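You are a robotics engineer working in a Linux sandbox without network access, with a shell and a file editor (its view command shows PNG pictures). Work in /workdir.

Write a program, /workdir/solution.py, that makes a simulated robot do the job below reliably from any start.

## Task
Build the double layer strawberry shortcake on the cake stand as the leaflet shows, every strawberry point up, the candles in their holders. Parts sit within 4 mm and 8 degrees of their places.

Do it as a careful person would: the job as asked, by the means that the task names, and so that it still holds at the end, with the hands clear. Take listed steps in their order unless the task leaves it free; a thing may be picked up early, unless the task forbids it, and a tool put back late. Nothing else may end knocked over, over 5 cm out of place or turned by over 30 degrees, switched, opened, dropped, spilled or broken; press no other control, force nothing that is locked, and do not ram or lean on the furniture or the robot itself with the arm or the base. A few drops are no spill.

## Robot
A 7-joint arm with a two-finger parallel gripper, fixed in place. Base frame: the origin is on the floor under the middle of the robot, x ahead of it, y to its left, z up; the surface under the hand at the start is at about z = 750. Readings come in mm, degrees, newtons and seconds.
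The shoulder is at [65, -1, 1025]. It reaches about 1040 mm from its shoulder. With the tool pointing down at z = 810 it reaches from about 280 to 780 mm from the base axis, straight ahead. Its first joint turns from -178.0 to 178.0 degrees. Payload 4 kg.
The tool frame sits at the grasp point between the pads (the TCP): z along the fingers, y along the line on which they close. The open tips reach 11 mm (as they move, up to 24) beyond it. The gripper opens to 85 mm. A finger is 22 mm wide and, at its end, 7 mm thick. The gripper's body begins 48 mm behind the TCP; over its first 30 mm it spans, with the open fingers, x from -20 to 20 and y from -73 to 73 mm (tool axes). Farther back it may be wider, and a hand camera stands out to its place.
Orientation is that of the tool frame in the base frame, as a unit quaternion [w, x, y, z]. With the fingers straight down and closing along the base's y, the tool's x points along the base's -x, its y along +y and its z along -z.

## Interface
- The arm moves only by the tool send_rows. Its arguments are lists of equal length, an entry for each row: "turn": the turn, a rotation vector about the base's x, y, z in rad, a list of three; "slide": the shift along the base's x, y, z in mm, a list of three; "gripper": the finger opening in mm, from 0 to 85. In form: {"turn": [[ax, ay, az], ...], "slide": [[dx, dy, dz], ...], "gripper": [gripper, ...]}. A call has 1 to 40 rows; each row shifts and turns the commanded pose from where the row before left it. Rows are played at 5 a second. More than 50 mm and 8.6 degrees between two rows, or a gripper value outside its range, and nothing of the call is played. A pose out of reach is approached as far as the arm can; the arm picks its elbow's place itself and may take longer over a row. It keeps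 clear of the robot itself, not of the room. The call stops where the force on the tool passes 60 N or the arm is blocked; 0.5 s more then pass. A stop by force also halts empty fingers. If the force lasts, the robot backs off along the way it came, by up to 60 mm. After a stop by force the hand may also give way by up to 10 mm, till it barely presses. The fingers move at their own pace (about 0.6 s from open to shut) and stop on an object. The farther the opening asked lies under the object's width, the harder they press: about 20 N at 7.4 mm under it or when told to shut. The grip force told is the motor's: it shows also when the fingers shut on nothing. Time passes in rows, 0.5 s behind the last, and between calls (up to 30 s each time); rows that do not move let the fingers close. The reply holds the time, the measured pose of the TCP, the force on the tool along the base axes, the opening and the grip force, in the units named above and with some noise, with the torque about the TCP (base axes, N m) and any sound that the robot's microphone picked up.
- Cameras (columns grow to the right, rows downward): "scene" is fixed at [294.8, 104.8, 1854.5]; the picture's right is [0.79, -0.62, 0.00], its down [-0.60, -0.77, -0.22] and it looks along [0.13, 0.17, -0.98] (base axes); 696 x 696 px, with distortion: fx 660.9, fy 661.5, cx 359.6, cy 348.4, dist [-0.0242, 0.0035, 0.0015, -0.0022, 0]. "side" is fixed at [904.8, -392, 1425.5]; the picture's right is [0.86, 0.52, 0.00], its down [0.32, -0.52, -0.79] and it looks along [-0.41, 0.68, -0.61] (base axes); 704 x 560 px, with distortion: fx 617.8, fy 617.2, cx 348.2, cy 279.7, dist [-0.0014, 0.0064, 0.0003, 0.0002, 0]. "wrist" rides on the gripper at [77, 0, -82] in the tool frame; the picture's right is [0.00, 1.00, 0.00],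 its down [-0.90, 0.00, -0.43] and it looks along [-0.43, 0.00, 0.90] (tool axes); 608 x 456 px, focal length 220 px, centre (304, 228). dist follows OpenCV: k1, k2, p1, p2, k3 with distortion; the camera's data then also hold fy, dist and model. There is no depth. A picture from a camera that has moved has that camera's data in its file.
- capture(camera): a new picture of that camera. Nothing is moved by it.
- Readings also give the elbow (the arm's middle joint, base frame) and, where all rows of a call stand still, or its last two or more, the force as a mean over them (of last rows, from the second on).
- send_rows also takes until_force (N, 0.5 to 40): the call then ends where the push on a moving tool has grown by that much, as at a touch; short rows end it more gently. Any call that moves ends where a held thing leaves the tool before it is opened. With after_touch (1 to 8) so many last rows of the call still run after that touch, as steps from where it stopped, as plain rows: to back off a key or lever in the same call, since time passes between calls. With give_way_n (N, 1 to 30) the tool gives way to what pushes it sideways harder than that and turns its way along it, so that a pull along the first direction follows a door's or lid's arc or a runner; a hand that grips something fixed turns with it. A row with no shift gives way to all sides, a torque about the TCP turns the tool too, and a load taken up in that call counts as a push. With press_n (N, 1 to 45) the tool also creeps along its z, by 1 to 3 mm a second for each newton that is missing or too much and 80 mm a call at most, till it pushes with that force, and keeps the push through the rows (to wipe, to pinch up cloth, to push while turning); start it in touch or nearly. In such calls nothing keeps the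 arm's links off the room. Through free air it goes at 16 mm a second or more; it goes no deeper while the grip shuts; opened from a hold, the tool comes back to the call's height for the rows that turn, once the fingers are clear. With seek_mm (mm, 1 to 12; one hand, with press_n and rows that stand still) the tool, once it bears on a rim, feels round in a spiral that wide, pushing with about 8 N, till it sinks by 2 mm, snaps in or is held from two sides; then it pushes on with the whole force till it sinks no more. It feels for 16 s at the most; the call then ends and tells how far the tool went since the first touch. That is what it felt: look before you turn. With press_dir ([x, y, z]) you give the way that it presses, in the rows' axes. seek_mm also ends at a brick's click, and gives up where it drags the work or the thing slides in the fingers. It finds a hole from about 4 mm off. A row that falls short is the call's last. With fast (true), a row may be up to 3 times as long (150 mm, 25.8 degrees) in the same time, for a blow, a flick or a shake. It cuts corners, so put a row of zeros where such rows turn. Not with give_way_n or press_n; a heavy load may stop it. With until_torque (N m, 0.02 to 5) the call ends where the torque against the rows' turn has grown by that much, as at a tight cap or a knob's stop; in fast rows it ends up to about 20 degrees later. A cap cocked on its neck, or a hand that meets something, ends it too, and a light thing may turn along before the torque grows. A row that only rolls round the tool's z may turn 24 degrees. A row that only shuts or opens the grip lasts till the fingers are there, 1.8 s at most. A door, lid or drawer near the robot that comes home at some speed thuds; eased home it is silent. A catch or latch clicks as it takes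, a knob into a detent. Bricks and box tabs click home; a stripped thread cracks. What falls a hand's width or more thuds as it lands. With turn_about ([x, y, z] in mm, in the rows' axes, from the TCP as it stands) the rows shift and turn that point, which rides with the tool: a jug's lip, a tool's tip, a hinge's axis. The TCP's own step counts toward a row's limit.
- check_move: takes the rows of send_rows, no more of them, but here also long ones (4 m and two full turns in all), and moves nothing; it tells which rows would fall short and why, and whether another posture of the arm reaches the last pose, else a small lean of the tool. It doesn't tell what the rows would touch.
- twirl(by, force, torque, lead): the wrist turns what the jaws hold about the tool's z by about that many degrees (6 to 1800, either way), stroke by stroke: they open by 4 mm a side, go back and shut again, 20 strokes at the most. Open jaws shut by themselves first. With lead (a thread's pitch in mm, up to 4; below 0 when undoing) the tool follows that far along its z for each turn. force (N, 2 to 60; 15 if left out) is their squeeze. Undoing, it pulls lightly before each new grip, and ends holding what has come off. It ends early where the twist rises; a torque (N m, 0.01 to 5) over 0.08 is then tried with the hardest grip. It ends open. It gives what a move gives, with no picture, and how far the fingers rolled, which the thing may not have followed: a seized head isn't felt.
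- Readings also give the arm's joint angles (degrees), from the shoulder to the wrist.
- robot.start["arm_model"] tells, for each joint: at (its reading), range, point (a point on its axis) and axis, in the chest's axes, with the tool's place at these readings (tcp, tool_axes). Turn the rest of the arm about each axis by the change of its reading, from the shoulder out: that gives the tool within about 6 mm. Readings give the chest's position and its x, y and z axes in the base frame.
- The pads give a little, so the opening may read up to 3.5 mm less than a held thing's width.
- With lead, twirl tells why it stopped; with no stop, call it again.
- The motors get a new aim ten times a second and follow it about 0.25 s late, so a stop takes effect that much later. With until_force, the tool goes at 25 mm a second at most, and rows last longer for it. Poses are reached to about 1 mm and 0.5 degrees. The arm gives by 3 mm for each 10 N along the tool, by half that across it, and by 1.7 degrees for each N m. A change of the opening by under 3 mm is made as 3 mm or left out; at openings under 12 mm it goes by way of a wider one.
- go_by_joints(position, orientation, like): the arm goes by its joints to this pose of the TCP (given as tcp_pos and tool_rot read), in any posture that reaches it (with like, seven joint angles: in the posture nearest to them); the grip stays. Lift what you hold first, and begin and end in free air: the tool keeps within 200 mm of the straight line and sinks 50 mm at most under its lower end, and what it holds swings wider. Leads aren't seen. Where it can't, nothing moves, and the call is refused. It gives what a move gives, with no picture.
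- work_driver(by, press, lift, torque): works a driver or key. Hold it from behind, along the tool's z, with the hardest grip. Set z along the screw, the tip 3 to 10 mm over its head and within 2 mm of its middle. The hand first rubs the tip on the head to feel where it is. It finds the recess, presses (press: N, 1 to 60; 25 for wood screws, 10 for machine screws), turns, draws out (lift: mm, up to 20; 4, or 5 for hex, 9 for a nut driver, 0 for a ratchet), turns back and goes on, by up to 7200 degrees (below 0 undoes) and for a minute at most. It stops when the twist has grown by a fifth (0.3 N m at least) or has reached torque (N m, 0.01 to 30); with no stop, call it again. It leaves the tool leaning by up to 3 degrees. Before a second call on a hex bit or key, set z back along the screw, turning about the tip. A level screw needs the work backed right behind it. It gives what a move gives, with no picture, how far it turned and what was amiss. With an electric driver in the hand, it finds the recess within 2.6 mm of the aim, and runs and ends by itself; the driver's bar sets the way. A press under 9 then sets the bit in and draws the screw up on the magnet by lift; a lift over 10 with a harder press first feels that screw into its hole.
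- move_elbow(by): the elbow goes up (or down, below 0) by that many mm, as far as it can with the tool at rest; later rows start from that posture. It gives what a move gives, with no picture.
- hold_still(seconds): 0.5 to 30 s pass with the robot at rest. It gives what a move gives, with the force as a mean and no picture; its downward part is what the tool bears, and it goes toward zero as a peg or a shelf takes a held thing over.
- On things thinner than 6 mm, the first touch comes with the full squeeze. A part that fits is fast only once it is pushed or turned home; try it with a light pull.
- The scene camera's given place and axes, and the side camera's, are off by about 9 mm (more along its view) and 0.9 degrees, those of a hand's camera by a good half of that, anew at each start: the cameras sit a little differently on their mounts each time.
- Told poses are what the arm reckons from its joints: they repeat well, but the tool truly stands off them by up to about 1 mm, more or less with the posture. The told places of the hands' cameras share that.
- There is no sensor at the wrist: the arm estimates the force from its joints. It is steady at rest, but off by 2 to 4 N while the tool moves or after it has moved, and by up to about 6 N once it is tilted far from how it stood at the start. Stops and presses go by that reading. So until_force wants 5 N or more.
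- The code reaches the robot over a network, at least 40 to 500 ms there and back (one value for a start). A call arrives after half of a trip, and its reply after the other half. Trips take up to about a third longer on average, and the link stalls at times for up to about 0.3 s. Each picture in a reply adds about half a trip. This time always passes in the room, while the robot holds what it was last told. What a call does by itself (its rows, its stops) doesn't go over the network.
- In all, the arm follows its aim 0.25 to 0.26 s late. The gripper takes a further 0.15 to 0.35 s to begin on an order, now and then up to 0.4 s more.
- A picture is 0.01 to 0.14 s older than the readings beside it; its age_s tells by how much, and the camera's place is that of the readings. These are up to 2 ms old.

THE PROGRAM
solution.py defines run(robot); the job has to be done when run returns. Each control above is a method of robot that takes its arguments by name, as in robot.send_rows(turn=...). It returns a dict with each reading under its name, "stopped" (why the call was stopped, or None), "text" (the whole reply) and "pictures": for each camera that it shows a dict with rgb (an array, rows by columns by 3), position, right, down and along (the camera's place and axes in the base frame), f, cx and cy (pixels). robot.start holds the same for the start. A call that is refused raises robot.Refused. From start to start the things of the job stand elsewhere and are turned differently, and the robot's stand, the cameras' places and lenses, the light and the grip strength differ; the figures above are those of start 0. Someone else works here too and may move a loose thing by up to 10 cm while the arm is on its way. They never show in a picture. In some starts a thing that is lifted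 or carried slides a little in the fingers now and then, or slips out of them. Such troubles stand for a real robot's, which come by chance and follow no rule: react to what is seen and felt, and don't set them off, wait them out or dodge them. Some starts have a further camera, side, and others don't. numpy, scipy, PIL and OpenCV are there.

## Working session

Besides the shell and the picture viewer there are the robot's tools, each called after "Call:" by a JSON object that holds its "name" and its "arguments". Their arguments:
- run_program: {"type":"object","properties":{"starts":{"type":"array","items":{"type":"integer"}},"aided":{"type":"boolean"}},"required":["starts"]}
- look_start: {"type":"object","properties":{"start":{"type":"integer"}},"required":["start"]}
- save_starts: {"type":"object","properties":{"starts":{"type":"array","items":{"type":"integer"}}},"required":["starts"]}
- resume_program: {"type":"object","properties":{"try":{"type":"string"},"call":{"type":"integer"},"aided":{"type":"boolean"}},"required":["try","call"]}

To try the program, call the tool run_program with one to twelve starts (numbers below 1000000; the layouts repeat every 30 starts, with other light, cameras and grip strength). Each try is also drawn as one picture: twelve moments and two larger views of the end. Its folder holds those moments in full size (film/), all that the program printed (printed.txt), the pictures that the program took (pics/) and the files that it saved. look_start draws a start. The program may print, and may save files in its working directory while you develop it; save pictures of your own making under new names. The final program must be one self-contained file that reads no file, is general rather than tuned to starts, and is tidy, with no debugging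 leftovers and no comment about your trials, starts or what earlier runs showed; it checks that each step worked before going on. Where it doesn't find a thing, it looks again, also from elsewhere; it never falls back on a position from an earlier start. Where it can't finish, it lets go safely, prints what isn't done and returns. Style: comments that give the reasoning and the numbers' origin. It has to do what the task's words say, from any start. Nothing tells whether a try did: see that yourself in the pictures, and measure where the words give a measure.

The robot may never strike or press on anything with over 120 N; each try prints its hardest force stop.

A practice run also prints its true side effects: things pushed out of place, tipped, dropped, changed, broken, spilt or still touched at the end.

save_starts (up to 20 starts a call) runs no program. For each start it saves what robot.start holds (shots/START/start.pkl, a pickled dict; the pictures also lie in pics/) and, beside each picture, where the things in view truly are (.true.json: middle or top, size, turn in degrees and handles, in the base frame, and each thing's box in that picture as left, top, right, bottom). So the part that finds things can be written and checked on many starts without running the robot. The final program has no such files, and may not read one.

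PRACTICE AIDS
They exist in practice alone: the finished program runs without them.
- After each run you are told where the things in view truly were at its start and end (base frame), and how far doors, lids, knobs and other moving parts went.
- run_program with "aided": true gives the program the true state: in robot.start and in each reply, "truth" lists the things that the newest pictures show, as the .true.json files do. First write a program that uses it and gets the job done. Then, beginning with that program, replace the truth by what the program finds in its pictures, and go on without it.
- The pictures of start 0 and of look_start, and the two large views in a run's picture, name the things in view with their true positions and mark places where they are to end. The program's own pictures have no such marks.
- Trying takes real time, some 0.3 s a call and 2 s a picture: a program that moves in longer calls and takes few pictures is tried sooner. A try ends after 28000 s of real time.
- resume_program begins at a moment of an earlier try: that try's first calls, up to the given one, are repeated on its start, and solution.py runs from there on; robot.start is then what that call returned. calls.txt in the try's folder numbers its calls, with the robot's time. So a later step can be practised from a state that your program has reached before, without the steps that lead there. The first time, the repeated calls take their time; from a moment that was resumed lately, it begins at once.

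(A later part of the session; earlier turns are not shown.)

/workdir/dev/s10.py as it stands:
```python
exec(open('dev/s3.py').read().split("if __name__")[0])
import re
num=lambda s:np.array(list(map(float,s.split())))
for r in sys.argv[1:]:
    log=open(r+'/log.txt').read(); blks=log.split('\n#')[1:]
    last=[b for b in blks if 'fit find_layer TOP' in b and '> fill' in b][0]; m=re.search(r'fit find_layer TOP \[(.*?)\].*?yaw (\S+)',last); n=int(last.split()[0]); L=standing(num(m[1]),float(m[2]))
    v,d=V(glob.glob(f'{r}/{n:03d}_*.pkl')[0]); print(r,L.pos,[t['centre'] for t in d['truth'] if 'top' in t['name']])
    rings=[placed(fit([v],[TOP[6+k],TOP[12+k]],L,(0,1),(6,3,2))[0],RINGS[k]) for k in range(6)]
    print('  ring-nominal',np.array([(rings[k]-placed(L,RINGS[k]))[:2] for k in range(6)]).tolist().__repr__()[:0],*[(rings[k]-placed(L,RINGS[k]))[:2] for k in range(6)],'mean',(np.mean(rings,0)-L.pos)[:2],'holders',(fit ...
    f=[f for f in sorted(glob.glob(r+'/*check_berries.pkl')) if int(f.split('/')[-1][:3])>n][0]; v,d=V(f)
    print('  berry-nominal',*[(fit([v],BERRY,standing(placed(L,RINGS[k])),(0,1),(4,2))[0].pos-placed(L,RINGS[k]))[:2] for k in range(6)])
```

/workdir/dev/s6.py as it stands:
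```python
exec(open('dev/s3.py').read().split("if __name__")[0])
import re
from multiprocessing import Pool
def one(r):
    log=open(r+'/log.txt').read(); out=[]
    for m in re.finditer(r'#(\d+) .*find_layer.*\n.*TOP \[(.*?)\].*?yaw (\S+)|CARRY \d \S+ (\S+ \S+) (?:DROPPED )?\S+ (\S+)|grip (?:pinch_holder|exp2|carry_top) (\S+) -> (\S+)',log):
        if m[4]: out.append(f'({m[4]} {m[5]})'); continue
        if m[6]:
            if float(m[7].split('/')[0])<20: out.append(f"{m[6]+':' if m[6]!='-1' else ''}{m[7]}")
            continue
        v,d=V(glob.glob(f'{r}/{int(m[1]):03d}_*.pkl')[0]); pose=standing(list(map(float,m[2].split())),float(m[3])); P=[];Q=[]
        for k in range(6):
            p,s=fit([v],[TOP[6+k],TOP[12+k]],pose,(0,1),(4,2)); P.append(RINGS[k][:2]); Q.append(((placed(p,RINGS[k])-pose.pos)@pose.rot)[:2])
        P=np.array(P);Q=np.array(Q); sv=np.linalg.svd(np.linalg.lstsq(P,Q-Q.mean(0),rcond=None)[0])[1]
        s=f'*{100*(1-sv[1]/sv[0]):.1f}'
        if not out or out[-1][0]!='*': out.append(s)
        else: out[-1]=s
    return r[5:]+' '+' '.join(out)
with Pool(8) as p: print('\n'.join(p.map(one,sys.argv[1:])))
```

```bash
cd /workdir && python dev/s6.py runs/065_* && python dev/s10.py runs/065_* && cat dev/s3.py | head -30; tail -30 runs/065_start36/calls.txt | cut -c1-250
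```

```text
065_start31 *0.4 11.5:13.9/12.4 13.3/7.8 *0.1
065_start34 *0.6 10.6:14.9/8.9 13.5/7.1 *0.1
065_start35 *0.4 10.6:14.0/14.0 12.3/9.0 *1.9
065_start36 *0.3 10.8:13.9/16.0 12.9/9.3 *5.0
065_start37 *0.6 10.6:14.9/12.2 13.2/9.0 *0.2
065_start38 *0.6 11.0:14.5/13.7 13.3/8.8 *1.0
065_start39 *0.2 11.0:14.5/11.8 13.1/7.2 *0.2
065_start41 *0.5 10.9:14.4/11.4 13.2/8.5 *2.7
065_start42 *0.7 10.6:14.0/14.2 12.4/10.1 *1.8
065_start44 *0.5 11.3:14.5/18.6 12.9/9.3 *0.6
065_start45 *0.6 11.5:14.4/17.3 12.3/6.8 *0.4
065_start47 *0.5 10.6:14.4/13.7 12.8/7.7 *0.3
runs/065_start31 [545.  363.9 894.5] [[544.0, 365.0, 883.0]]
  ring-nominal  [-0.  0.] [-0.  -0.1] [ 0.1 -0.2] [-0.1  0.1] [ 0.3 -0.2] [-0.3  0.1] mean [-0. -0.] holders [0.2 0.3]
  berry-nominal [ 0.  -0.4] [-0.1  0.1] [-0.1  0.5] [-0.5  0.1] [-0.4 -0.2] [-0.6  0.6]
runs/065_start34 [547.9 365.5 895.1] [[547.0, 366.0, 883.0]]
  ring-nominal  [ 0.3 -0.8] [ 0.3 -0. ] [0.1 0.3] [-0.6  0.4] [-0.5 -0.4] [-0.6 -0.6] mean [-0.2 -0.2] holders [-0.1  0.2]
  berry-nominal [0.7 0.6] [0.9 0.6] [1.  0.7] [0.3 0.7] [-0.9 -0.5] [ 0.4 -0.2]
runs/065_start35 [537.9 377.5 894.3] [[539.0, 379.0, 883.0]]
  ring-nominal  [-1.1  1. ] [-1.   0.2] [ 0.4 -0.9] [ 1.1 -0.9] [ 0.8 -0.8] [-0.6  0.6] mean [-0.  -0.1] holders [-0.   0.2]
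  berry-nominal [-0.4  0.3] [-0.1 -0.5] [ 0.4 -0.6] [ 0.4 -0.9] [-0.6 -0.1] [-0.4 -0. ]
runs/065_start36 [545.4 364.2 894.6] [[546.0, 365.0, 883.0]]
  ring-nominal  [-3.   2.4] [-1.7  1. ] [ 1.5 -1.8] [ 2.7 -2.7] [ 1.4 -1.7] [-1.2  0.5] mean [-0.1 -0.4] holders [-0. -0.]
  berry-nominal [-1.8  1.4] [-0.5  0.4] [ 2.1 -2.3] [-0.4 -0.8] [-0.6 -1.2] [-1.  -0.5]
runs/065_start37 [569.1 346.8 895.1] [[569.0, 347.0, 883.0]]
  ring-nominal  [ 0.  -0.3] [ 0.1 -0. ] [0. 0.] [-0.4  0.2] [-0.  -0.3] [-0.4 -0.5] mean [-0.1 -0.1] holders [0.2 0.2]
  berry-nominal [ 0.3 -0.8] [0.1 0.1] [-0.4  0.5] [-0.9  0. ] [-0.8 -0.3] [0.  0.1]
runs/065_start38 [536.5 375.8 894.2] [[536.0, 377.0, 883.0]]
  ring-nominal  [ 0.  -0.3] [0.5 0.3] [0.3 0.6] [-0.6  0.1] [-0.3 -0.8] [-1.  -0.6] mean [-0.2 -0.1] holders [-0.1  0.1]
  berry-nominal [1.  1.3] [1.6 1.6] [1.6 1.9] [0.7 1.8] [-1.1  0.9] [ 0.8 -0.6]
runs/065_start39 [533.2 375.9 895.2] [[534.0, 376.0, 883.0]]
  ring-nominal  [-0.  -0.1] [-0.1 -0.1] [ 0.1 -0.2] [-0.1 -0. ] [ 0.5 -0.2] [-0.4  0. ] mean [ 0.  -0.1] holders [0.2 0.2]
  berry-nominal [0.6 0.1] [-0.1  1.5] [-0.3  0.3] [-0.5 -0.1] [-0.1 -0.5] [-1.1 -0.1]
runs/065_start41 [547.1 364.7 894.7] [[548.0, 365.0, 883.0]]
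  ring-nominal  [-1.2  1. ] [-0.6  0.5] [ 0.7 -0.7] [ 1.  -1.1] [ 0.6 -1.2] [-1.2  0.3] mean [-0.1 -0.2] holders [0.  0.1]
  berry-nominal [0.  1.7] [-0.2  0.8] [ 0.9 -0.1] [ 0.3 -0.3] [-0.2 -0.8] [-0.1 -0.2]
runs/065_start42 [548.6 366.1 895.3] [[548.0, 365.0, 883.0]]
  ring-nominal  [-0.8  0.2] [-0.1  0.4] [ 0.5 -0.1] [ 0.3 -0.5] [ 0.4 -0.9] [-1.  -0.4] mean [-0.1 -0.2] holders [-0.1  0.1]
  berry-nominal [0.5 1.2] [0.8 0.6] [0.9 0.8] [-0.4  0.8] [-0.6 -0.3] [-0.1 -0.1]
runs/065_start44 [546.5 370.7 894.9] [[546.0, 371.0, 883.0]]
  ring-nominal  [ 0.  -0.3] [0.3 0.2] [0.2 0.3] [-0.7  0.2] [-0.7 -0.5] [-0.6 -0.7] mean [-0.3 -0.1] holders [-0.   0.1]
  berry-nominal [0.9 0.4] [0.7 1.1] [0.  0.9] [-0.   0.9] [-1.1  0.5] [-0.3  0.8]
runs/065_start45 [544.  373.4 895.1] [[542.0, 374.0, 883.0]]
  ring-nominal  [ 0.5 -0.8] [0.9 0.3] [0.3 0.9] [-1.   0.5] [-0.9 -0.6] [-0.9 -0.9] mean [-0.2 -0.1] holders [-0.1  0. ]
  berry-nominal [1.7 0.6] [0.9 1. ] [1.4 0.9] [0.4 0.9] [-0.8  0.6] [0.7 0.1]
runs/065_start47 [547.2 364.5 895.5] [[547.0, 365.0, 883.0]]
  ring-nominal  [ 0.1 -0.5] [0.1 0. ] [0.1 0.3] [-0.6  0.4] [-0.2 -0.5] [-0.5 -0.5] mean [-0.2 -0.1] holders [0.  0.3]
  berry-nominal [1.5 0.6] [0.5 1.2] [0.5 0.8] [-0.1  1. ] [-0.1 -0.9] [-0.4 -0. ]
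import sys,pickle,glob
exec(''.join(open(f).read() for f in sorted(glob.glob('/workdir/src/p[0-9]_*.py'))))
np.set_printoptions(precision=1,suppress=True,linewidth=200)
def V(f):
    d=pickle.load(open(f,'rb')); p=dict(d['pic']); p['rgb']=cv2.imdecode(d['png'],1); return View(p,d['mount']),d
if __name__=='__main__':
  for ns,spot in (((59,60,61),(193,458,775)),((64,65,66),(193,458,775)),((69,70,71),(362,574,801))):
    views=[V(glob.glob(f'runs/044_start3/{n:03d}_*.pkl')[0])[0] for n in ns]
    patches=[min(blobs(red_mask(v),25),key=lambda p:apart(v.on_level(p.mean(0),spot[2]),spot)) for v in views]
    middle=crossing(views,patches); print(ns,middle)
    for axis in [UP,-UP]+[flat(a) for a in range(0,360,45)]:
        p,s=fit(views,BERRY,pointed(middle-13*axis,axis),range(5),(5,3,2,2)); print('  ',axis,p.pos,p.rot[:,2]*100,round(s,2))
1108 1744.8 s capture
1109 1747.0 s send_rows
1110 1748.2 s send_rows
1111 1749.4 s send_rows
1112 1750.6 s send_rows
1113 1751.9 s send_rows
1114 1753.0 s hold_still
1115 1753.9 s send_rows
1116 1755.0 s hold_still
1117 1755.1 s capture
1118 1755.2 s capture
1119 1759.9 s send_rows
1120 1759.9 s capture
1121 1762.6 s send_rows
1122 1762.7 s capture
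1123 1765.3 s send_rows
1124 1765.4 s capture
1125 1770.4 s send_rows
1126 1771.9 s send_rows
1127 1773.5 s send_rows
1128 1774.7 s send_rows
1129 1775.9 s send_rows
1130 1777.0 s send_rows
1131 1778.2 s send_rows
1132 1779.3 s hold_still
1133 1781.1 s send_rows
1134 1787.5 s send_rows
1135 1790.8 s send_rows
1136 1792.4 s send_rows
1137 1793.6 s send_rows
```

```bash
cd /workdir && grep -n -A70 '> place_top' runs/065_start36/log.txt | cut -c1-200 | head -150
```

```text
184:> place_top c218 t400
185-> pinch_holder c218 t400
186-#42 c220 t405 pinch_holder [777.6, 197.3, 878.6] w25.5/0.1 F [-1.6, 0.0, -1.3]
187-    fit approach TOP [766.  180.5 827.8] moved [ 0.1 -0.1  0. ] yaw -34.9 tilt 0.0 share 0.57 | vs truth [-1.  -0.5 -0.2] tilt 0 yaw -35.0
188-    lead 11.1 off 0.1
189-    fit pinch_holder TOP [765.7 180.2 827.8] moved [-0.2 -0.4  0. ] yaw -34.9 tilt 0.0 share 0.51 | vs truth [-1.3 -0.8 -0.2] tilt 0 yaw -35.0
190-  grip pinch_holder 10.8 -> 13.9/16.0 Fz -1.2
191-  grip pinch_holder -1 -> 12.9/9.3 Fz -1.4
192-  grip carry_top 26.0 -> 25.8/0.1 Fz -0.7
193-  grip carry_top -1 -> 25.8/0.0 Fz -0.7
194-#43 c229 t429 find_layer [494.4, 330.0, 1005.1] w85.3/0.0 F [-2.6, -1.6, -1.5]
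195-    fit find_layer TOP [546.  364.2 894.6] moved [-0.3 -0.2  0. ] yaw -43.6 tilt 0.0 share 0.40 | vs truth [-1.  -0.8 -0.4] tilt 0 yaw -44.0
196-    lead 9.7 off 0.4
197-> nudge c229 t429 [18.6 19.6  0. ] [ 0.6 -1.7  0. ]
198-  = nudge [546.6 362.5 894.6] yaw -44.3 axis [  0.   0. 100.] [([547.0, 365.0, 883.0], -44.0, 0)]
199-> nudge c234 t440 [-26.2   6.7   0. ] [-0.5  1.8  0. ]
200-  = nudge [546.1 364.3 894.6] yaw -45.0 axis [  0.   0. 100.] [([547.0, 365.0, 883.0], -44.0, 0)]
201-#44 c241 t451 find_layer [495.6, 330.2, 1005.2] w85.3/0.0 F [-1.3, 0.2, 0.2]
202-    fit find_layer TOP [545.4 366.1 894.6] moved [-0.7  1.8  0. ] yaw -46.7 tilt 0.0 share 0.39 | vs truth [-0.6  0.1 -0.4] tilt 0 yaw -47.0
203-    lead 9.7 off 1.9
204-> nudge c241 t451 [-25.9   7.8   0. ] [-0.9 -2.   0. ]
205-  = nudge [544.5 364.1 894.6] yaw -45.7 axis [  0.   0. 100.] [([546.0, 366.0, 883.0], -47.0, 0)]
206-> nudge c246 t463 [  6.7 -26.2   0. ] [1.5 0.2 0. ]
207-  = nudge [546.1 364.3 894.6] yaw -45.0 axis [  0.   0. 100.] [([546.0, 366.0, 883.0], -47.0, 0)]
208-#45 c253 t481 find_layer [494.8, 330.4, 1006.1] w85.3/0.1 F [-0.9, -0.6, -1.0]
209-    fit find_layer TOP [547.3 363.9 894.6] moved [ 1.3 -0.5  0. ] yaw -44.1 tilt 0.0 share 0.41 | vs truth [-0.7 -1.1 -0.4] tilt 0 yaw -44.0
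210-    lead 9.2 off 1.3
211-> nudge c253 t481 [  7.4 -26.    0. ] [-1.4  0.4  0. ]
212-  = nudge [545.9 364.3 894.6] yaw -44.6 axis [  0.   0. 100.] [([548.0, 365.0, 883.0], -44.0, 0)]
213-#46 c260 t496 find_layer [495.1, 330.0, 1005.2] w85.3/0.0 F [-1.3, 0.0, 0.0]
214-    fit find_layer TOP [547.  364.3 894.6] moved [1.1 0.1 0. ] yaw -44.4 tilt 0.0 share 0.42 | vs truth [-0.  -0.7 -0.4] tilt 0 yaw -45.0
215-    lead 9.0 off 1.1
216-> nudge c260 t496 [  7.3 -26.    0. ] [-1. -0.  0.]
217-  = nudge [546.  364.3 894.6] yaw -44.8 axis [  0.   0. 100.] [([547.0, 365.0, 883.0], -45.0, 0)]
218-#47 c267 t512 find_layer [494.6, 330.4, 1004.6] w85.3/0.1 F [-0.6, -0.4, 0.0]
219-    fit find_layer TOP [545.4 364.2 894.6] moved [-0.6 -0.1  0. ] yaw -45.1 tilt 0.0 share 0.38 | vs truth [-0.6 -0.8 -0.4] tilt 0 yaw -45.0
220-    lead 10.2 off 0.7
221-> fill c267 t512
222-> place_berry c267 t512
223-#48 c269 t519 pick_berry [680.6, -40.6, 853.0] w39.4/0.0 F [-0.9, -0.7, -1.6]
224-    fit pick_berry BERRY [680.2 -40.7 761.8] moved [ 0.1 -0.3  0. ] yaw 0.0 tilt 0.0 share 0.93 | vs truth [ 47.2 -54.7  -0.2] tilt 0
225-  grip take_berry 27.2 -> 27.5/0.1 Fz -0.9
226-  grip take_berry -1 -> 27.5/0.1 Fz -0.9
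227-  grip take_berry 33.3 -> 33.7/0.1 Fz -0.9
228-  grip take_berry 27.0 -> 27.2/1.2 Fz -0.8
229-  grip take_berry -1 -> 27.2/0.6 Fz -0.9
230-#49 c279 t534 place_berry [596.1, 312.7, 965.4] w27.2/1.3 F [-1.8, -2.1, -1.7]
231-    fit approach TOP [545.1 364.1 894.6] moved [-0.3 -0.   0. ] yaw -45.1 tilt 0.0 share 0.34 | vs truth [-0.9 -0.9 -0.4] tilt 0 yaw -45.0
232-    lead 8.2 off 0.3
233-    fit place_berry BERRY [595.9 313.3 934.6] moved [0.1 0.5 0. ] yaw 31.2 tilt 0.5 share 0.80 | vs truth [ -4.    3.2 109.6] tilt 0
234-  grip place_berry 37.0 -> 37.1/0.1 Fz -0.9
235-#50 c287 t545 place_berry [595.7, 312.2, 970.8] w37.1/0.0 F [-0.6, -0.8, -2.4]
236-    fit place_berry BERRY [594.7 312.  894.6] moved [-1.5 -1.2  0. ] yaw 0.0 tilt 0.0 share 0.77 | vs truth [-5.3  2.  69.6] tilt 0
237-  = error 1.89
238-> place_berry c287 t545
239-#51 c289 t547 pick_berry [595.3, 312.0, 985.8] w40.5/0.0 F [-1.5, -2.4, -1.9]
240-    fit pick_berry BERRY [594.9 311.9 894.6] moved [ 0.2 -0.   0. ] yaw 0.0 tilt 0.0 share 0.81 | vs truth [-5.1  1.9 69.6] tilt 0
241-  grip take_berry 27.2 -> 28.6/1.1 Fz -1.7
242-  grip take_berry -1 -> 28.6/2.1 Fz -1.7
243-#52 c296 t555 place_berry [595.9, 313.4, 965.6] w28.6/1.8 F [-2.1, -2.0, -1.6]
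244-    fit approach TOP [545.6 363.3 894.6] moved [ 0.2 -0.8  0. ] yaw -45.2 tilt 0.0 share 0.34 | vs truth [-1.4 -0.7 -0.4] tilt 0 yaw -45.0
245-    lead 8.1 off 0.8
246-    fit place_berry BERRY [595.7 313.4 934.7] moved [-0.5  0.2 -0. ] yaw 0.5 tilt 0.5 share 0.60 | vs truth [ -4.5   3.4 109.7] tilt 0
247-  grip place_berry 37.0 -> 36.7/0.1 Fz -1.2
248-#53 c304 t566 place_berry [595.7, 312.9, 970.8] w36.7/0.0 F [-0.7, -0.3, -0.3]
249-    fit place_berry BERRY [594.8 311.9 894.6] moved [-1.3 -1.2  0. ] yaw 0.0 tilt 0.0 share 0.71 | vs truth [-5.2  1.9 69.6] tilt 0
250-  = error 1.82
251-> fill c304 t566
252-> place_berry c304 t566
253-#54 c306 t570 pick_berry [583.9, 67.0, 853.1] w40.1/0.1 F [-1.9, -1.0, -2.4]
254-    fit pick_berry BERRY [584.1  67.  761.8] moved [0.2 0.1 0. ] yaw 0.0 tilt 0.0 share 0.96 | vs truth [-0.9 -0.  -0.2] tilt 0
```

```bash
cd /workdir && ls runs | sed 's/_start.*//' | uniq -c | tail -25 | tr '\n' ' '; python dev/s6.py $(grep -l pinch_holder runs/0[56]*/log.txt | xargs -n1 dirname) 2>&1 | cut -c1-330
```

```text
      1 041       1 042       1 043       1 044       1 045       1 046       1 047       1 048       1 049       1 050       2 051       1 052       1 053      12 054       6 055       8 056       4 057       3 058       2 059       8 060       6 061       5 062       3 063       4 064      12 065 052_start3 *0.6 10.6:14.5/16.1 12.9/7.1 12.9/6.5 *0.2
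054_start1 *0.5 11.8:14.4/9.0 13.7/4.8 13.2/4.5 11.5:14.4/10.2 13.2/6.7 12.7/5.3 11.3/0.1 *0.5 11.6:14.4/10.2 13.2/5.9 13.2/5.7 11.5/0.1 *0.5 11.4:14.4/10.6 13.2/7.0 12.7/6.0 11.3/0.2 *0.5
054_start10 *0.5 10.4:14.1/14.6 12.5/10.6 12.2/6.6 *3.2
054_start13 *0.4 11.8:14.4/13.5 12.9/7.3 12.9/6.5 12.5/6.1 *1.7
054_start17 *0.5 11.8:14.0/14.2 12.4/6.1 12.4/6.5 *0.8
054_start18 *0.6 10.4:12.8/10.8 12.5/7.9 12.5/8.5 *3.0
054_start2 *0.5 11.2:14.4/17.4 12.7/6.9 12.7/7.0 *0.1
054_start3 *0.5 10.4:14.5/16.0 12.4/9.2 12.4/8.6 *3.7
054_start4 *0.6 11.4:14.4/13.6 13.0/9.4 12.2/16.0 11.9/5.2 *2.6
054_start5 *0.3 10.4:14.7/10.4 13.2/6.6 12.9/6.4 10.5/0.0 *0.2
054_start7 *0.5 11.8:14.4/15.5 12.9/5.3 12.9/5.3 *0.2
054_start8 *0.5 11.8:14.9/13.9 12.7/7.6 12.7/6.7 12.7/5.9 *0.3
065_start31 *0.4 11.5:13.9/12.4 13.3/7.8 *0.1
065_start34 *0.6 10.6:14.9/8.9 13.5/7.1 *0.1
065_start35 *0.4 10.6:14.0/14.0 12.3/9.0 *1.9
065_start36 *0.3 10.8:13.9/16.0 12.9/9.3 *5.0
065_start37 *0.6 10.6:14.9/12.2 13.2/9.0 *0.2
065_start38 *0.6 11.0:14.5/13.7 13.3/8.8 *1.0
065_start39 *0.2 11.0:14.5/11.8 13.1/7.2 *0.2
065_start41 *0.5 10.9:14.4/11.4 13.2/8.5 *2.7
065_start42 *0.7 10.6:14.0/14.2 12.4/10.1 *1.8
065_start44 *0.5 11.3:14.5/18.6 12.9/9.3 *0.6
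065_start45 *0.6 11.5:14.4/17.3 12.3/6.8 *0.4
065_start47 *0.5 10.6:14.4/13.7 12.8/7.7 *0.3
```

```bash
cd /workdir && cat dev/e9.py | head -60; for r in 055 056 057 058 059 060 061 062 063 064; do for d in runs/${r}_*; do echo "$d $(grep -c . $d/log.txt) $(grep -h -E 'CARRY|grip (pinch_holder|exp2|carry_top)' $d/log.txt | head -3 | tr '\n' '|' | cut -c1-150)"; done; done | head -30; grep -h strength runs/065_*/log.txt | sed 's/.*strength//' | cut -c1-8 | tr '\n' ' '
```

```text
MODE='T'
def experiment(robot):
    try: exp2(robot)
    except Exception: LOG(traceback.format_exc())
def ramp(k,a,b): return (1-np.cos(np.pi*np.clip((k-a)/(b-a),0,1)))/2
def exp2(robot):
    job=Job(robot); hand=job.hand; job.survey(); job.draw_bottom(job.goal_of(job.bottom,job.board+DISH_HEIGHT+38,45))
    job.bottom=job.find_layer(BOTTOM,job.bottom,45,[job.board+DISH_HEIGHT+38])
    on_cake=job.bottom.pos[2]+PEAK_HEIGHT+LAYER_THICKNESS; levels=[on_cake,job.tins[1][2]+38,job.board+38]; home=job.top
    for rep in range(3):
        job.top=job.find_layer(TOP,job.top,120,levels)
        LOG('CARRY strain',strain(job))
        if rep==2: break
        back=job.top.pos[2]==on_cake
        goal=home if back else standing(at(job.bottom.pos,on_cake),yaw_of(job.goal_of(job.top,on_cake,120)))
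        if MODE=='R':
            H=45.; azimuth=facing(yaw_of(job.top)+180,job.top.pos,120)-90; own=azimuth-yaw_of(job.top); rot=pointing(own+90,11)
            grasp=Pose(flat(own,26.5)+flat(own+90,2)+3.8*UP-TIP*rot[:,2],rot)
        else:
            H=48.; azimuth=facing(yaw_of(job.top)+90,job.top.pos,120); own=azimuth-yaw_of(job.top); rot=pointing(own,11)
            grasp=Pose(flat(own,28.5)+4.1*UP-TIP*rot[:,2],rot)
        job.travel(shifted(chain(job.top,grasp),25*UP),26.)
        job.top,_=_fit([job.look()],TOP,job.top,(0,1,5),(4,2)); start=job.top
        hand.move(chain(start,grasp),50.); hand.settle(chain(start,grasp))
        edge=83. if back else TIN_RADIUS+(start.pos-job.tins[1])@flat(azimuth); land=62. if back else 83.
        up=[chain(shifted(rolled(start,azimuth,edge,H*s),(min(1,4*s)+10*max(0,3*s-2)**2)*UP),grasp) for s in ease(10)]
        az2=azimuth+wrap(yaw_of(goal)-yaw_of(start))
        down=[chain(shifted(rolled(goal,az2,land,H*(1-s)),(5-4.5*s)*UP),grasp) for s in np.append(0,ease(11))]
        a,b=up[-1],down[0]; peak=max(a.pos[2],b.pos[2])+20; mid=[]
        for k in range(1,17):
            p=between(a,b,ramp(k,0,12) if back else ramp(k,3,15)); z=a.pos[2]+(peak-a.pos[2])*ramp(k,0,4 if back else 7)+(b.pos[2]-peak)*ramp(k,9 if back else 12,16)
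            mid.append(Pose(at(p.pos,z),p.rot))
        order=np.interp(job.strength,(20,28),(10.2,11.1))
        hand.grip(order,1); t0=hand.readings['time']; o=f'{hand.width}/{hand.squeeze}'; hand.confirm=hand.holds
        try: hand.follow(up+mid+down[1:])
        except Dropped: o+=' DROPPED'
        o+=f" t{hand.readings['time']-t0:.1f} {hand.width}/{hand.squeeze} F{hand.readings['force']}"
        hand.release(26); hand.wait(1.5); hand.move(backed(hand.pose,30),60.); job.look_down(hand.pose.pos,120.)
        T=[t for t in PROXY.truth if 'top' in t['name']]
        if T: o+=f" err {(np.array(T[0]['centre'])-placed(goal,-12*UP))@spin(UP,az2)} yaw {wrap(T[0]['yaw']-yaw_of(goal),120):.0f} tilt {T[0]['tilt']} size {T[0]['size']}"
        LOG('CARRY',rep,f'S{job.strength} o{order:.1f}',o)
        if 'DROPPED' in o: break
        job.top=goal if 'DROPPED' not in o else standing(at(hand.pose.pos,goal.pos[2]),yaw_of(goal))

def strain(job):
    v=job.look(); P=[];Q=[]
    for k in range(6):
        p,s=_fit([v],[TOP[6+k],TOP[12+k]],job.top,(0,1),(4,2)); P.append(RINGS[k][:2]); Q.append(((placed(p,RINGS[k])-job.top.pos)@job.top.rot)[:2])
    P=np.array(P);Q=np.array(Q); A=np.linalg.lstsq(P,Q-Q.mean(0),rcond=None)[0]; sv=np.linalg.svd(A)[1]
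    return f'{sv[0]:.3f} {sv[1]:.3f} worst ring {np.linalg.norm(Q-P,axis=1).max():.1f}'
runs/055_start1 51 
runs/055_start11 48 
runs/055_start13 42 
runs/055_start3 42 
runs/055_start4 43 
runs/055_start5 44 
runs/056_start1 93   grip exp2 -1 -> 0.0/28.3 Fz 1.0|  grip exp2 11.8 -> 14.9/9.1 Fz -0.9|  grip exp2 -1 -> 13.7/5.4 Fz -0.8|
runs/056_start11 145   grip exp2 -1 -> 0.0/33.7 Fz 2.2|  grip exp2 11.8 -> 14.1/16.6 Fz -0.5|  grip exp2 -1 -> 12.8/6.2 Fz -0.5|
runs/056_start13 140   grip exp2 -1 -> 0.0/28.5 Fz 0.5|  grip exp2 11.8 -> 14.4/13.1 Fz -0.6|  grip exp2 -1 -> 12.9/7.2 Fz -0.3|
runs/056_start18 138   grip exp2 -1 -> 0.0/18.3 Fz 1.0|  grip exp2 10.9 -> 14.5/13.2 Fz 0.3|  grip exp2 -1 -> 12.8/8.5 Fz 0.5|
runs/056_start3 136   grip exp2 -1 -> 0.0/21.0 Fz 1.3|  grip exp2 10.9 -> 14.5/14.7 Fz -0.9|  grip exp2 -1 -> 12.9/7.2 Fz -0.5|
runs/056_start4 131   grip exp2 -1 -> 0.0/28.5 Fz 1.2|  grip exp2 11.8 -> 14.4/14.1 Fz 1.3|  grip exp2 -1 -> 13.0/6.3 Fz 1.7|
runs/056_start5 127   grip exp2 -1 -> 0.0/16.7 Fz 0.0|  grip exp2 10.9 -> 14.7/10.0 Fz -0.3|  grip exp2 -1 -> 13.2/6.6 Fz -0.2|
runs/056_start8 95   grip exp2 -1 -> 0.0/32.0 Fz -0.8|  grip exp2 11.8 -> 14.3/12.5 Fz 1.4|  grip exp2 -1 -> 12.7/6.8 Fz 1.2|
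runs/057_start1 109   grip exp2 11.5 -> 14.4/10.0 Fz -0.9|  grip exp2 -1 -> 13.7/6.0 Fz -0.8|  grip exp2 -1 -> 13.2/5.3 Fz -0.8|
runs/057_start11 52   grip exp2 11.8 -> 14.1/14.1 Fz 2.0|  grip exp2 -1 -> 12.8/8.0 Fz 1.9|  grip exp2 -1 -> 12.3/7.1 Fz 1.8|
runs/057_start5 104   grip exp2 10.9 -> 14.4/8.8 Fz 0.8|  grip exp2 -1 -> 13.2/6.1 Fz 1.3|  grip exp2 -1 -> 13.2/4.8 Fz 1.4|
runs/057_start8 103   grip exp2 11.8 -> 14.3/10.4 Fz 0.4|  grip exp2 -1 -> 13.5/7.0 Fz 0.3|  grip exp2 -1 -> 13.2/5.2 Fz 0.4|
runs/058_start11 220   grip exp2 12.6 -> 14.3/10.6 Fz 1.9|  grip exp2 -1 -> 13.6/6.8 Fz 2.0|  grip exp2 -1 -> 13.2/5.0 Fz 1.9|
runs/058_start17 219   grip exp2 12.6 -> 14.4/10.4 Fz 1.1|  grip exp2 -1 -> 13.6/6.3 Fz 0.9|  grip exp2 -1 -> 13.2/4.9 Fz 0.8|
runs/058_start5 209   grip exp2 12.6 -> 14.7/4.7 Fz 1.3|  grip exp2 -1 -> 14.4/4.1 Fz 1.4|  grip exp2 -1 -> 14.1/3.0 Fz 1.4|
runs/059_start11 103   grip exp2 15.0 -> 15.2/0.1 Fz 4.3|  grip exp2 -1 -> 15.2/0.1 Fz 4.2|  grip exp2 -1 -> 15.2/0.0 Fz 4.2|
runs/059_start5 102   grip exp2 15.0 -> 14.7/0.0 Fz 1.6|  grip exp2 -1 -> 14.7/0.1 Fz 1.3|  grip exp2 -1 -> 14.7/0.0 Fz 1.4|
runs/060_start1 57   grip exp2 11.3 -> 14.4/10.3 Fz 0.0|  grip exp2 26.0 -> 25.7/0.0 Fz -0.7|  grip exp2 -1 -> 25.7/0.0 Fz -0.7|
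runs/060_start11 54   grip exp2 11.6 -> 14.1/18.6 Fz 0.5|  grip exp2 -1 -> 12.1/0.0 Fz 3.6|  grip exp2 26.0 -> 26.0/0.1 Fz 3.5|
runs/060_start13 56   grip exp2 11.6 -> 14.1/14.0 Fz 0.3|  grip exp2 -1 -> 12.2/5.7 Fz -3.8|  grip exp2 26.0 -> 25.8/0.0 Fz 0.6|
runs/060_start17 62   grip exp2 11.6 -> 14.0/18.4 Fz -0.3|  grip exp2 -1 -> 12.4/4.1 Fz -0.1|  grip exp2 26.0 -> 25.6/0.1 Fz -1.0|
runs/060_start4 58   grip exp2 11.6 -> 14.0/15.5 Fz 1.1|  grip exp2 -1 -> 9.4/34.8 Fz -0.4|  grip exp2 26.0 -> 26.3/0.0 Fz 0.8|
runs/060_start5 53   grip exp2 10.7 -> 14.4/10.9 Fz -1.0|  grip exp2 26.0 -> 26.4/0.1 Fz 0.1|  grip exp2 -1 -> 26.4/0.0 Fz 0.0|
runs/060_start7 57   grip exp2 11.6 -> 14.4/13.1 Fz 1.1|  grip exp2 -1 -> 12.0/5.0 Fz 0.8|  grip exp2 26.0 -> 26.1/0.0 Fz 1.1|
 31.6 14  16.1 14  20.4 14  21.6 14  17.3 14  23.3 14  23.2 14  22.3 14  18.9 14  26.3 14  32.8 14  18.5 14 
```

```bash
cd /workdir && for d in runs/06[0-4]_*; do echo "== $d"; grep -h CARRY $d/log.txt | cut -c1-170; done; cat dev/e10.py | sed -n 1,50p
```

```text
== runs/060_start1
CARRY 0 S25.5 o11.3 14.4/10.3 t8.4 13.2/5.3 F[1.0, -1.3, 4.3] err [-0.9  4.3  1.1] yaw -7 tilt 0 size [195.0, 195.0, 53.0]
CARRY 1 S25.5 o11.3 14.4/10.3 t8.7 12.7/4.4 F[-0.6, -1.0, 1.4] err [-2.4  4.3 -0.1] yaw -6 tilt 0 size [195.0, 195.0, 53.0]
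CARRY 2 S25.5 o11.3 14.4/10.6 t8.4 12.7/5.1 F[2.5, -1.0, 2.0] err [0.  4.1 1.1] yaw -7 tilt 0 size [195.0, 195.0, 53.0]
== runs/060_start11
CARRY 0 S33.0 o11.6 14.1/18.6 DROPPED t5.3 12.1/0.0 F[-1.4, -0.4, 3.6] err [200.1 157.  -67.4] yaw 14 tilt 0 size [195.0, 195.0, 53.0]
== runs/060_start13
CARRY 0 S33.0 o11.6 14.1/14.0 t11.9 12.5/6.3 F[-0.3, -0.3, 2.2] err [-0.3  3.7  1.2] yaw -8 tilt 0 size [195.0, 195.0, 53.0]
CARRY 1 S33.0 o11.6 14.4/14.5 t9.0 12.2/5.1 F[-0.8, 0.5, -0.7] err [-1.4  5.8  1. ] yaw -7 tilt 0 size [195.0, 195.0, 53.0]
CARRY 2 S33.0 o11.6 14.4/14.1 t11.1 12.2/5.7 F[-0.9, 3.8, 1.1] err [0.7 3.5 1.2] yaw -8 tilt 0 size [195.0, 195.0, 53.0]
== runs/060_start17
CARRY 0 S32.7 o11.6 14.0/18.4 t10.2 12.4/4.6 F[-0.6, 1.6, 3.4] err [ 0.1  4.1 -0.4] yaw -7 tilt 0 size [195.0, 195.0, 53.0]
CARRY 1 S32.7 o11.6 14.0/18.4 DROPPED t4.7 11.2/0.1 F[-1.6, -1.0, 0.1] err [-257.1 -129.8   66.4] yaw -24 tilt 0 size [195.0, 195.0, 53.0]
== runs/060_start4
CARRY 0 S28.2 o11.6 14.0/15.5 DROPPED t10.5 11.2/0.0 F[0.0, 0.0, 0.8] err [-1.7  2.  -3.7] yaw -8 tilt 0 size [195.0, 195.0, 53.0]
== runs/060_start5
CARRY 0 S17.0 o10.7 14.4/10.9 t8.5 12.3/4.9 F[-3.0, -0.1, 1.9] err [-0.5  3.5  1.5] yaw -7 tilt 0 size [195.0, 195.0, 53.0]
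CARRY 1 S17.0 o10.7 14.4/10.8 t8.9 12.3/4.6 F[1.2, 1.3, 2.7] err [-2.2  4.2  0.3] yaw -6 tilt 0 size [195.0, 195.0, 53.0]
CARRY 2 S17.0 o10.7 14.4/8.9 t8.5 12.9/4.6 F[-1.6, -0.4, 2.9] err [-1.7  2.8  1.5] yaw -7 tilt 0 size [195.0, 195.0, 53.0]
== runs/060_start7
CARRY 0 S30.2 o11.6 14.4/13.1 t10.4 12.0/4.9 F[-0.1, 0.7, 4.1] err [-0.1  4.8 -0.2] yaw -7 tilt 0 size [195.0, 195.0, 53.0]
CARRY 1 S30.2 o11.6 14.1/17.3 t8.6 12.0/5.0 F[0.5, -1.2, 3.0] err [ 0.7  3.2 -0.4] yaw -7 tilt 0 size [195.0, 195.0, 53.0]
CARRY 2 S30.2 o11.6 14.4/12.7 t8.5 12.0/6.3 F[-2.0, 1.7, 1.1] err [-0.3  3.8 -0.2] yaw -8 tilt 0 size [195.0, 195.0, 53.0]
== runs/060_start8
CARRY 0 S31.5 o11.6 14.3/10.4 t8.4 12.7/4.8 F[-0.4, 0.9, 3.8] err [-1.3  3.7  0.2] yaw -7 tilt 0 size [195.0, 195.0, 53.0]
CARRY 1 S31.5 o11.6 14.3/11.3 t8.7 12.4/5.0 F[-2.1, 1.3, 0.9] err [-1.8  3.6  0. ] yaw -6 tilt 0 size [195.0, 195.0, 53.0]
CARRY 2 S31.5 o11.6 14.3/14.1 t10.6 11.9/4.8 F[-0.6, 1.5, 4.5] err [-1.3  3.7  0.2] yaw -8 tilt 0 size [195.0, 195.0, 53.0]
== runs/061_start1
CARRY 0 S25.6 o11.2 14.4/11.4 t9.6 13.2/6.5 F[0.8, -0.8, 3.3] err [-6.2  0.4  1.2] yaw 2 tilt 0 size [195.0, 195.0, 53.0]
CARRY 1 S25.6 o11.2 14.4/11.6 t9.0 13.2/6.5 F[-2.0, -3.5, 4.4] err [-6.6  0.4  0. ] yaw 0 tilt 0 size [195.0, 195.0, 53.0]
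CARRY 2 S25.6 o11.2 14.4/11.6 t9.0 12.7/6.4 F[0.3, -2.1, 2.9] err [-2.6  1.1  0.2] yaw -1 tilt 0 size [195.0, 195.0, 53.0]
== runs/061_start11
CARRY 0 S33.0 o11.5 12.8/10.6 t10.1 12.3/4.9 F[-0.6, 0.6, 6.0] err [-4.9 -1.1 -0.4] yaw 1 tilt 0 size [195.0, 195.0, 53.0]
CARRY 1 S33.0 o11.5 12.3/7.4 t11.5 12.1/6.4 F[-1.3, -0.5, 2.6] err [-1.4  0.4 -0.6] yaw 1 tilt 0 size [195.0, 195.0, 53.0]
CARRY 2 S33.0 o11.5 13.6/18.3 t8.8 12.3/6.4 F[-2.1, 0.2, 0.5] err [-1.3 -0.4 -0.4] yaw 0 tilt 0 size [195.0, 195.0, 53.0]
== runs/061_start17
CARRY 0 S32.7 o11.5 14.0/20.0 t9.1 12.4/6.5 F[0.6, -0.6, 0.9] err [-0.4 -1.1 -0.5] yaw 0 tilt 0 size [195.0, 195.0, 53.0]
CARRY 1 S32.7 o11.5 14.0/15.5 t9.1 12.4/7.3 F[1.2, 0.2, -1.2] err [-2.2 -0.8 -0.7] yaw -1 tilt 0 size [195.0, 195.0, 53.0]
CARRY 2 S32.7 o11.5 13.6/15.2 t9.1 12.4/6.9 F[0.9, 0.2, -1.6] err [-1.1 -0.4 -0.5] yaw 0 tilt 0 size [195.0, 195.0, 53.0]
== runs/061_start4
CARRY 0 S27.7 o11.5 14.4/14.8 t9.6 13.3/6.9 F[1.0, 0.7, 0.6] err [-8.   0.   0.4] yaw 0 tilt 0 size [195.0, 195.0, 53.0]
CARRY 1 S27.7 o11.5 14.0/13.5 t9.0 12.2/6.8 F[-3.2, -1.5, 2.2] err [-5.1  0.1  0.2] yaw -0 tilt 0 size [195.0, 195.0, 53.0]
CARRY 2 S27.7 o11.5 14.0/14.9 t9.1 12.2/6.4 F[1.5, -1.5, 3.3] err [-2.4  0.   0.4] yaw -1 tilt 0 size [195.0, 195.0, 53.0]
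== runs/061_start5
CARRY 0 S18.5 o10.6 14.7/9.9 t9.7 13.5/7.9 F[-1.6, -0.4, 3.8] err [-7.8  0.6  1.3] yaw 0 tilt 0 size [195.0, 195.0, 53.0]
CARRY 1 S18.5 o10.6 14.7/10.0 t9.1 13.2/6.4 F[-3.3, -1.1, 4.0] err [-8.2 -0.8  0.1] yaw 2 tilt 0 size [195.0, 195.0, 53.0]
CARRY 2 S18.5 o10.6 14.7/10.0 t9.3 13.2/6.3 F[-1.1, 1.1, 3.4] err [-4.9  0.6  0.3] yaw 1 tilt 0 size [195.0, 195.0, 53.0]
== runs/061_start8
CARRY 0 S31.5 o11.5 14.3/11.7 t9.4 12.7/6.4 F[-1.8, 0.5, 4.3] err [-6.  -0.8  0.3] yaw 2 tilt 0 size [195.0, 195.0, 53.0]
CARRY 1 S31.5 o11.5 14.3/13.9 t9.4 12.7/6.7 F[-4.1, -2.4, 3.2] err [-4.8  2.   0.1] yaw -2 tilt 0 size [195.0, 195.0, 53.0]
CARRY 2 S31.5 o11.5 14.3/12.4 t9.8 12.7/5.9 F[-0.4, 0.3, 4.0] err [-3.9 -0.1  0.3] yaw 2 tilt 0 size [195.0, 195.0, 53.0]
== runs/062_start1
CARRY strain 1.009 1.003 worst ring 0.8
CARRY 0 S25.5 o10.8 14.4/12.1 t9.6 12.7/6.5 F[0.2, -1.3, 1.7] err [-1.  -0.8  1.1] yaw 2 tilt 0 size [195.0, 195.0, 53.0]
CARRY strain 1.008 1.005 worst ring 0.9
CARRY 1 S25.5 o10.8 14.4/13.0 t9.2 12.7/7.7 F[0.1, -2.8, 3.0] err [-1.5  0.4 -0.1] yaw 0 tilt 0 size [195.0, 195.0, 53.0]
CARRY strain 1.009 1.004 worst ring 0.9
== runs/062_start11
CARRY strain 1.013 1.008 worst ring 1.1
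CARRY 0 S33.8 o11.1 13.6/20.0 t10.0 12.1/6.5 F[-0.1, 0.3, 4.4] err [-4.9 -0.6 -0.3] yaw 1 tilt 0 size [195.0, 195.0, 53.0]
CARRY strain 1.014 0.967 worst ring 2.5
CARRY 1 S33.8 o11.1 13.6/19.8 t9.6 12.1/6.4 F[-1.4, -0.2, 1.1] err [-0.3  2.3 -0.5] yaw -4 tilt 0 size [195.0, 195.0, 53.0]
CARRY strain 1.012 0.961 worst ring 3.0
== runs/062_start18
CARRY strain 1.009 1.002 worst ring 0.7
CARRY 0 S16.9 o10.2 12.8/11.0 t9.9 12.0/7.2 F[-1.4, 1.3, 1.1] err [-1.7 -0.4  1.1] yaw 1 tilt 0 size [195.0, 195.0, 53.0]
CARRY strain 1.006 0.965 worst ring 2.5
CARRY 1 S16.9 o10.2 12.8/10.3 t9.9 12.0/7.8 F[-0.6, -0.6, 0.6] err [-1.3  0.6 -0.1] yaw -1 tilt 0 size [195.0, 195.0, 53.0]
CARRY strain 1.005 0.969 worst ring 2.4
== runs/062_start4
CARRY strain 1.009 1.004 worst ring 0.8
CARRY 0 S28.2 o11.1 13.0/10.3 t10.1 11.9/7.4 F[0.2, -1.8, -0.1] err [-3.9 -0.3  0.3] yaw 1 tilt 0 size [195.0, 195.0, 53.0]
CARRY strain 1.005 0.970 worst ring 2.2
CARRY 1 S28.2 o11.1 13.7/15.0 t8.7 12.2/6.6 F[-1.2, -1.4, 3.5] err [-7.4  0.2  0.1] yaw 0 tilt 0 size [195.0, 195.0, 53.0]
CARRY strain 1.004 0.965 worst ring 2.6
== runs/062_start5
CARRY strain 1.001 0.997 worst ring 0.4
CARRY 0 S16.8 o10.2 14.4/12.2 t9.9 12.3/7.9 F[-0.8, 0.0, 2.6] err [-1.   0.4  1.5] yaw 0 tilt 1 size [195.0, 195.0, 53.0]
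CARRY strain 1.006 1.005 worst ring 0.8
CARRY 1 S16.8 o10.2 14.7/10.6 t9.6 12.9/6.3 F[-2.4, -1.8, 3.2] err [-5.1  0.3  0.3] yaw -1 tilt 0 size [195.0, 195.0, 53.0]
CARRY strain 1.001 0.996 worst ring 0.5
== runs/063_start10
CARRY strain 1.008 1.003 worst ring 0.7
CARRY 9.5 12.5/25.5 11.5/10.5 11.2/9.2 11.2/9.4 11.2/8.0 11.2/7.7 11.2/7.7 11.2/8.6 11.2/8.3
CARRY strain 1.005 0.924 worst ring 6.2
CARRY strain 1.006 0.925 worst ring 6.0
== runs/063_start18
CARRY strain 1.010 1.003 worst ring 1.0
CARRY 8.7 14.5/13.9 11.5/10.8 11.2/10.1 11.2/10.1 11.2/9.3 11.2/9.7 11.2/9.5 11.2/9.5 11.2/9.4
CARRY strain 1.007 0.921 worst ring 6.7
CARRY strain 1.007 0.922 worst ring 6.6
== runs/063_start3
CARRY strain 1.004 0.999 worst ring 0.3
CARRY 10.0 14.0/15.2 12.4/10.9 12.0/7.5 12.0/7.2 12.0/7.3 12.0/7.0 12.0/7.4 12.0/7.5 12.0/7.2
CARRY strain 1.002 0.972 worst ring 2.2
CARRY strain 1.002 0.971 worst ring 2.2
== runs/064_start1
CARRY S 25.5
CARRY 7.2 7.9/3.7 7.9/3.6 7.9/3.7 7.9/3.9
CARRY 6.6 7.9/25.4 7.9/25.5 7.9/25.5 7.9/25.4
CARRY 6.0 7.9/6.3 7.9/7.0 7.9/6.5 7.9/6.7
CARRY 5.4 7.9/8.3 7.9/8.4 7.9/8.6 7.9/8.7
CARRY 4.8 7.9/9.6 7.9/9.7 7.9/9.4 7.9/9.5
CARRY 6.0 7.9/3.6 7.9/4.4 7.9/4.4 7.9/4.4
CARRY 5.4 7.9/7.6 7.9/7.5 7.9/7.6 7.9/6.8
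CARRY 4.8 7.9/8.9 7.9/9.1 7.9/9.0 7.9/9.2
CARRY 3.0 7.9/15.9 7.9/15.8 7.9/15.8 7.9/16.1
== runs/064_start11
CARRY S 33.8
CARRY 7.2 7.9/4.6 7.9/4.7 7.9/4.4 7.9/4.5
CARRY 6.6 7.9/30.0 7.9/30.0 7.9/30.2 7.9/29.0
CARRY 6.0 7.9/8.2 7.9/8.1 7.9/8.2 7.9/8.5
CARRY 5.4 7.9/10.8 7.9/10.8 7.9/10.7 7.9/11.1
CARRY 4.8 7.9/34.7 7.9/35.2 7.9/35.0 7.9/35.2
CARRY 6.0 7.9/8.5 7.9/8.9 7.9/8.3 7.9/8.6
CARRY 5.4 7.9/11.1 7.9/10.8 7.9/11.6 7.9/11.5
CARRY 4.8 7.9/35.1 7.9/34.8 7.9/34.6 7.9/34.8
CARRY 3.0 7.9/34.4 7.9/34.5 7.9/34.7 7.9/35.0
== runs/064_start18
CARRY S 17.0
CARRY 7.2 8.0/0.7 8.0/0.3 8.0/0.6 8.0/0.3
CARRY 6.6 8.0/3.4 8.0/4.3 8.0/3.8 8.0/4.1
CARRY 6.0 8.0/5.5 8.0/4.9 8.0/5.2 8.0/5.1
CARRY 5.4 8.0/18.1 8.0/18.0 8.0/17.8 8.0/18.4
CARRY 4.8 8.0/18.7 8.0/18.5 8.0/18.8 8.0/19.5
CARRY 6.0 8.0/4.2 8.0/4.2 8.0/4.0 8.0/3.8
CARRY 5.4 8.0/18.2 8.0/17.9 8.0/17.5 8.0/17.4
CARRY 4.8 8.0/18.8 8.0/18.7 8.0/18.6 8.0/18.8
CARRY 3.0 8.0/18.4 8.0/18.0 8.0/18.4 8.0/18.4
== runs/064_start5
CARRY S 16.9
CARRY 7.2 8.1/2.1 8.1/2.6 8.1/2.9 8.1/3.5
CARRY 6.6 8.1/15.9 8.1/16.0 8.1/16.3 8.1/15.7
CARRY 6.0 8.1/4.0 8.1/3.4 8.1/3.7 8.1/3.6
CARRY 5.4 8.1/5.1 8.1/4.6 8.1/4.8 8.1/4.7
CARRY 4.8 8.1/18.0 8.1/17.6 8.1/18.1 8.1/17.9
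CARRY 6.0 8.1/4.0 8.1/3.8 8.1/4.4 8.1/4.1
CARRY 5.4 8.1/5.0 8.1/5.0 8.1/4.5 8.1/4.9
CARRY 4.8 8.1/18.0 8.1/17.8 8.1/17.8 8.1/17.9
CARRY 3.0 8.1/18.9 8.1/18.5 8.1/18.6 8.1/18.4
K={626.9: 10.0, 647.9: 9.5, 922.7: 8.7}
def experiment(robot):
    job=Job(robot); hand=job.hand; job.survey(); f=robot.start['pictures']['scene']['f']; order=K[min(K,key=lambda k:abs(k-f))]
    lv=[job.tins[1][2]+38]; job.top=job.find_layer(TOP,job.top,120,lv); LOG('CARRY strain',strain(job))
    azimuth=facing(yaw_of(job.top)+90,job.top.pos,120); own=azimuth-yaw_of(job.top); rot=pointing(own,11)
    grasp=Pose(flat(own,26)+3.7*UP-TIP*rot[:,2],rot)
    job.travel(shifted(chain(job.top,grasp),25*UP),26.); hand.move(chain(job.top,grasp),50.); hand.settle(chain(job.top,grasp))
    hand.grip(order,1); o=f'{order} {hand.width}/{hand.squeeze}'
    for k in range(8): hand.wait(1.); o+=f' {hand.width}/{hand.squeeze}'
    LOG('CARRY',o); hand.release(26); hand.wait(1.5); hand.move(backed(hand.pose,30),60.); job.look_down(job.top.pos); LOG('CARRY strain',strain(job)); hand.wait(30); LOG('CARRY strain',strain(job))
def strain(job):
    v=job.look(); P=[];Q=[]
    for k in range(6):
        p,s=_fit([v],[TOP[6+k],TOP[12+k]],job.top,(0,1),(8,4,2)); P.append(RINGS[k][:2]); Q.append(((placed(p,RINGS[k])-job.top.pos)@job.top.rot)[:2])
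    P=np.array(P);Q=np.array(Q); A=np.linalg.lstsq(P,Q-Q.mean(0),rcond=None)[0]; sv=np.linalg.svd(A)[1]
    return f'{sv[0]:.3f} {sv[1]:.3f} worst ring {np.linalg.norm(Q-P,axis=1).max():.1f}'
```

```bash
cd /workdir && for d in runs/065_*; do echo "$d $(grep -h strength $d/log.txt | sed 's/.*strength//' | cut -c1-5) $(grep -h 'grip pinch_holder' $d/log.txt | sed 's/.*holder//;s/Fz.*//' | tr '\n' ' ') $(grep -A8 'grip carry_top 26' $d/log.txt | grep 'fit find_layer' | head -1 | sed 's/.*moved/moved/;s/share.*//') $(grep -c 'STOP carry' $d/log.txt)"; done
```

```text
runs/065_start31  31.6  11.5 -> 13.9/12.4   -1 -> 13.3/7.8   moved [0.3 0.4 0. ] yaw -45.9 tilt 0.0  0
runs/065_start34  16.1  10.6 -> 14.9/8.9   -1 -> 13.5/7.1   moved [-0.9  0.9  0. ] yaw -44.0 tilt 0.0  0
runs/065_start35  20.4  10.6 -> 14.0/14.0   -1 -> 12.3/9.0   moved [-0.3 -0.9  0. ] yaw -45.3 tilt 0.0  0
runs/065_start36  21.6  10.8 -> 13.9/16.0   -1 -> 12.9/9.3   moved [-0.3 -0.2  0. ] yaw -43.6 tilt 0.0  0
runs/065_start37  17.3  10.6 -> 14.9/12.2   -1 -> 13.2/9.0   moved [-0.4  1.   0. ] yaw -43.3 tilt 0.0  0
runs/065_start38  23.3  11.0 -> 14.5/13.7   -1 -> 13.3/8.8   moved [-0.  -1.1  0. ] yaw -43.4 tilt 0.0  0
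runs/065_start39  23.2  11.0 -> 14.5/11.8   -1 -> 13.1/7.2   moved [0.7 0.1 0. ] yaw -42.3 tilt 0.0  0
runs/065_start41  22.3  10.9 -> 14.4/11.4   -1 -> 13.2/8.5   moved [ 0.2 -1.3  0. ] yaw -42.9 tilt 0.0  0
runs/065_start42  18.9  10.6 -> 14.0/14.2   -1 -> 12.4/10.1   moved [-0.9 -1.   0. ] yaw -44.5 tilt 0.0  0
runs/065_start44  26.3  11.3 -> 14.5/18.6   -1 -> 12.9/9.3   moved [-0.4 -0.7  0. ] yaw -44.0 tilt 0.0  0
runs/065_start45  32.8  11.5 -> 14.4/17.3   -1 -> 12.3/6.8   moved [ 0.2 -0.   0. ] yaw -45.7 tilt 0.0  0
runs/065_start47  18.5  10.6 -> 14.4/13.7   -1 -> 12.8/7.7   moved [ 1.5 -0.6  0. ] yaw -41.6 tilt 0.0  0
```

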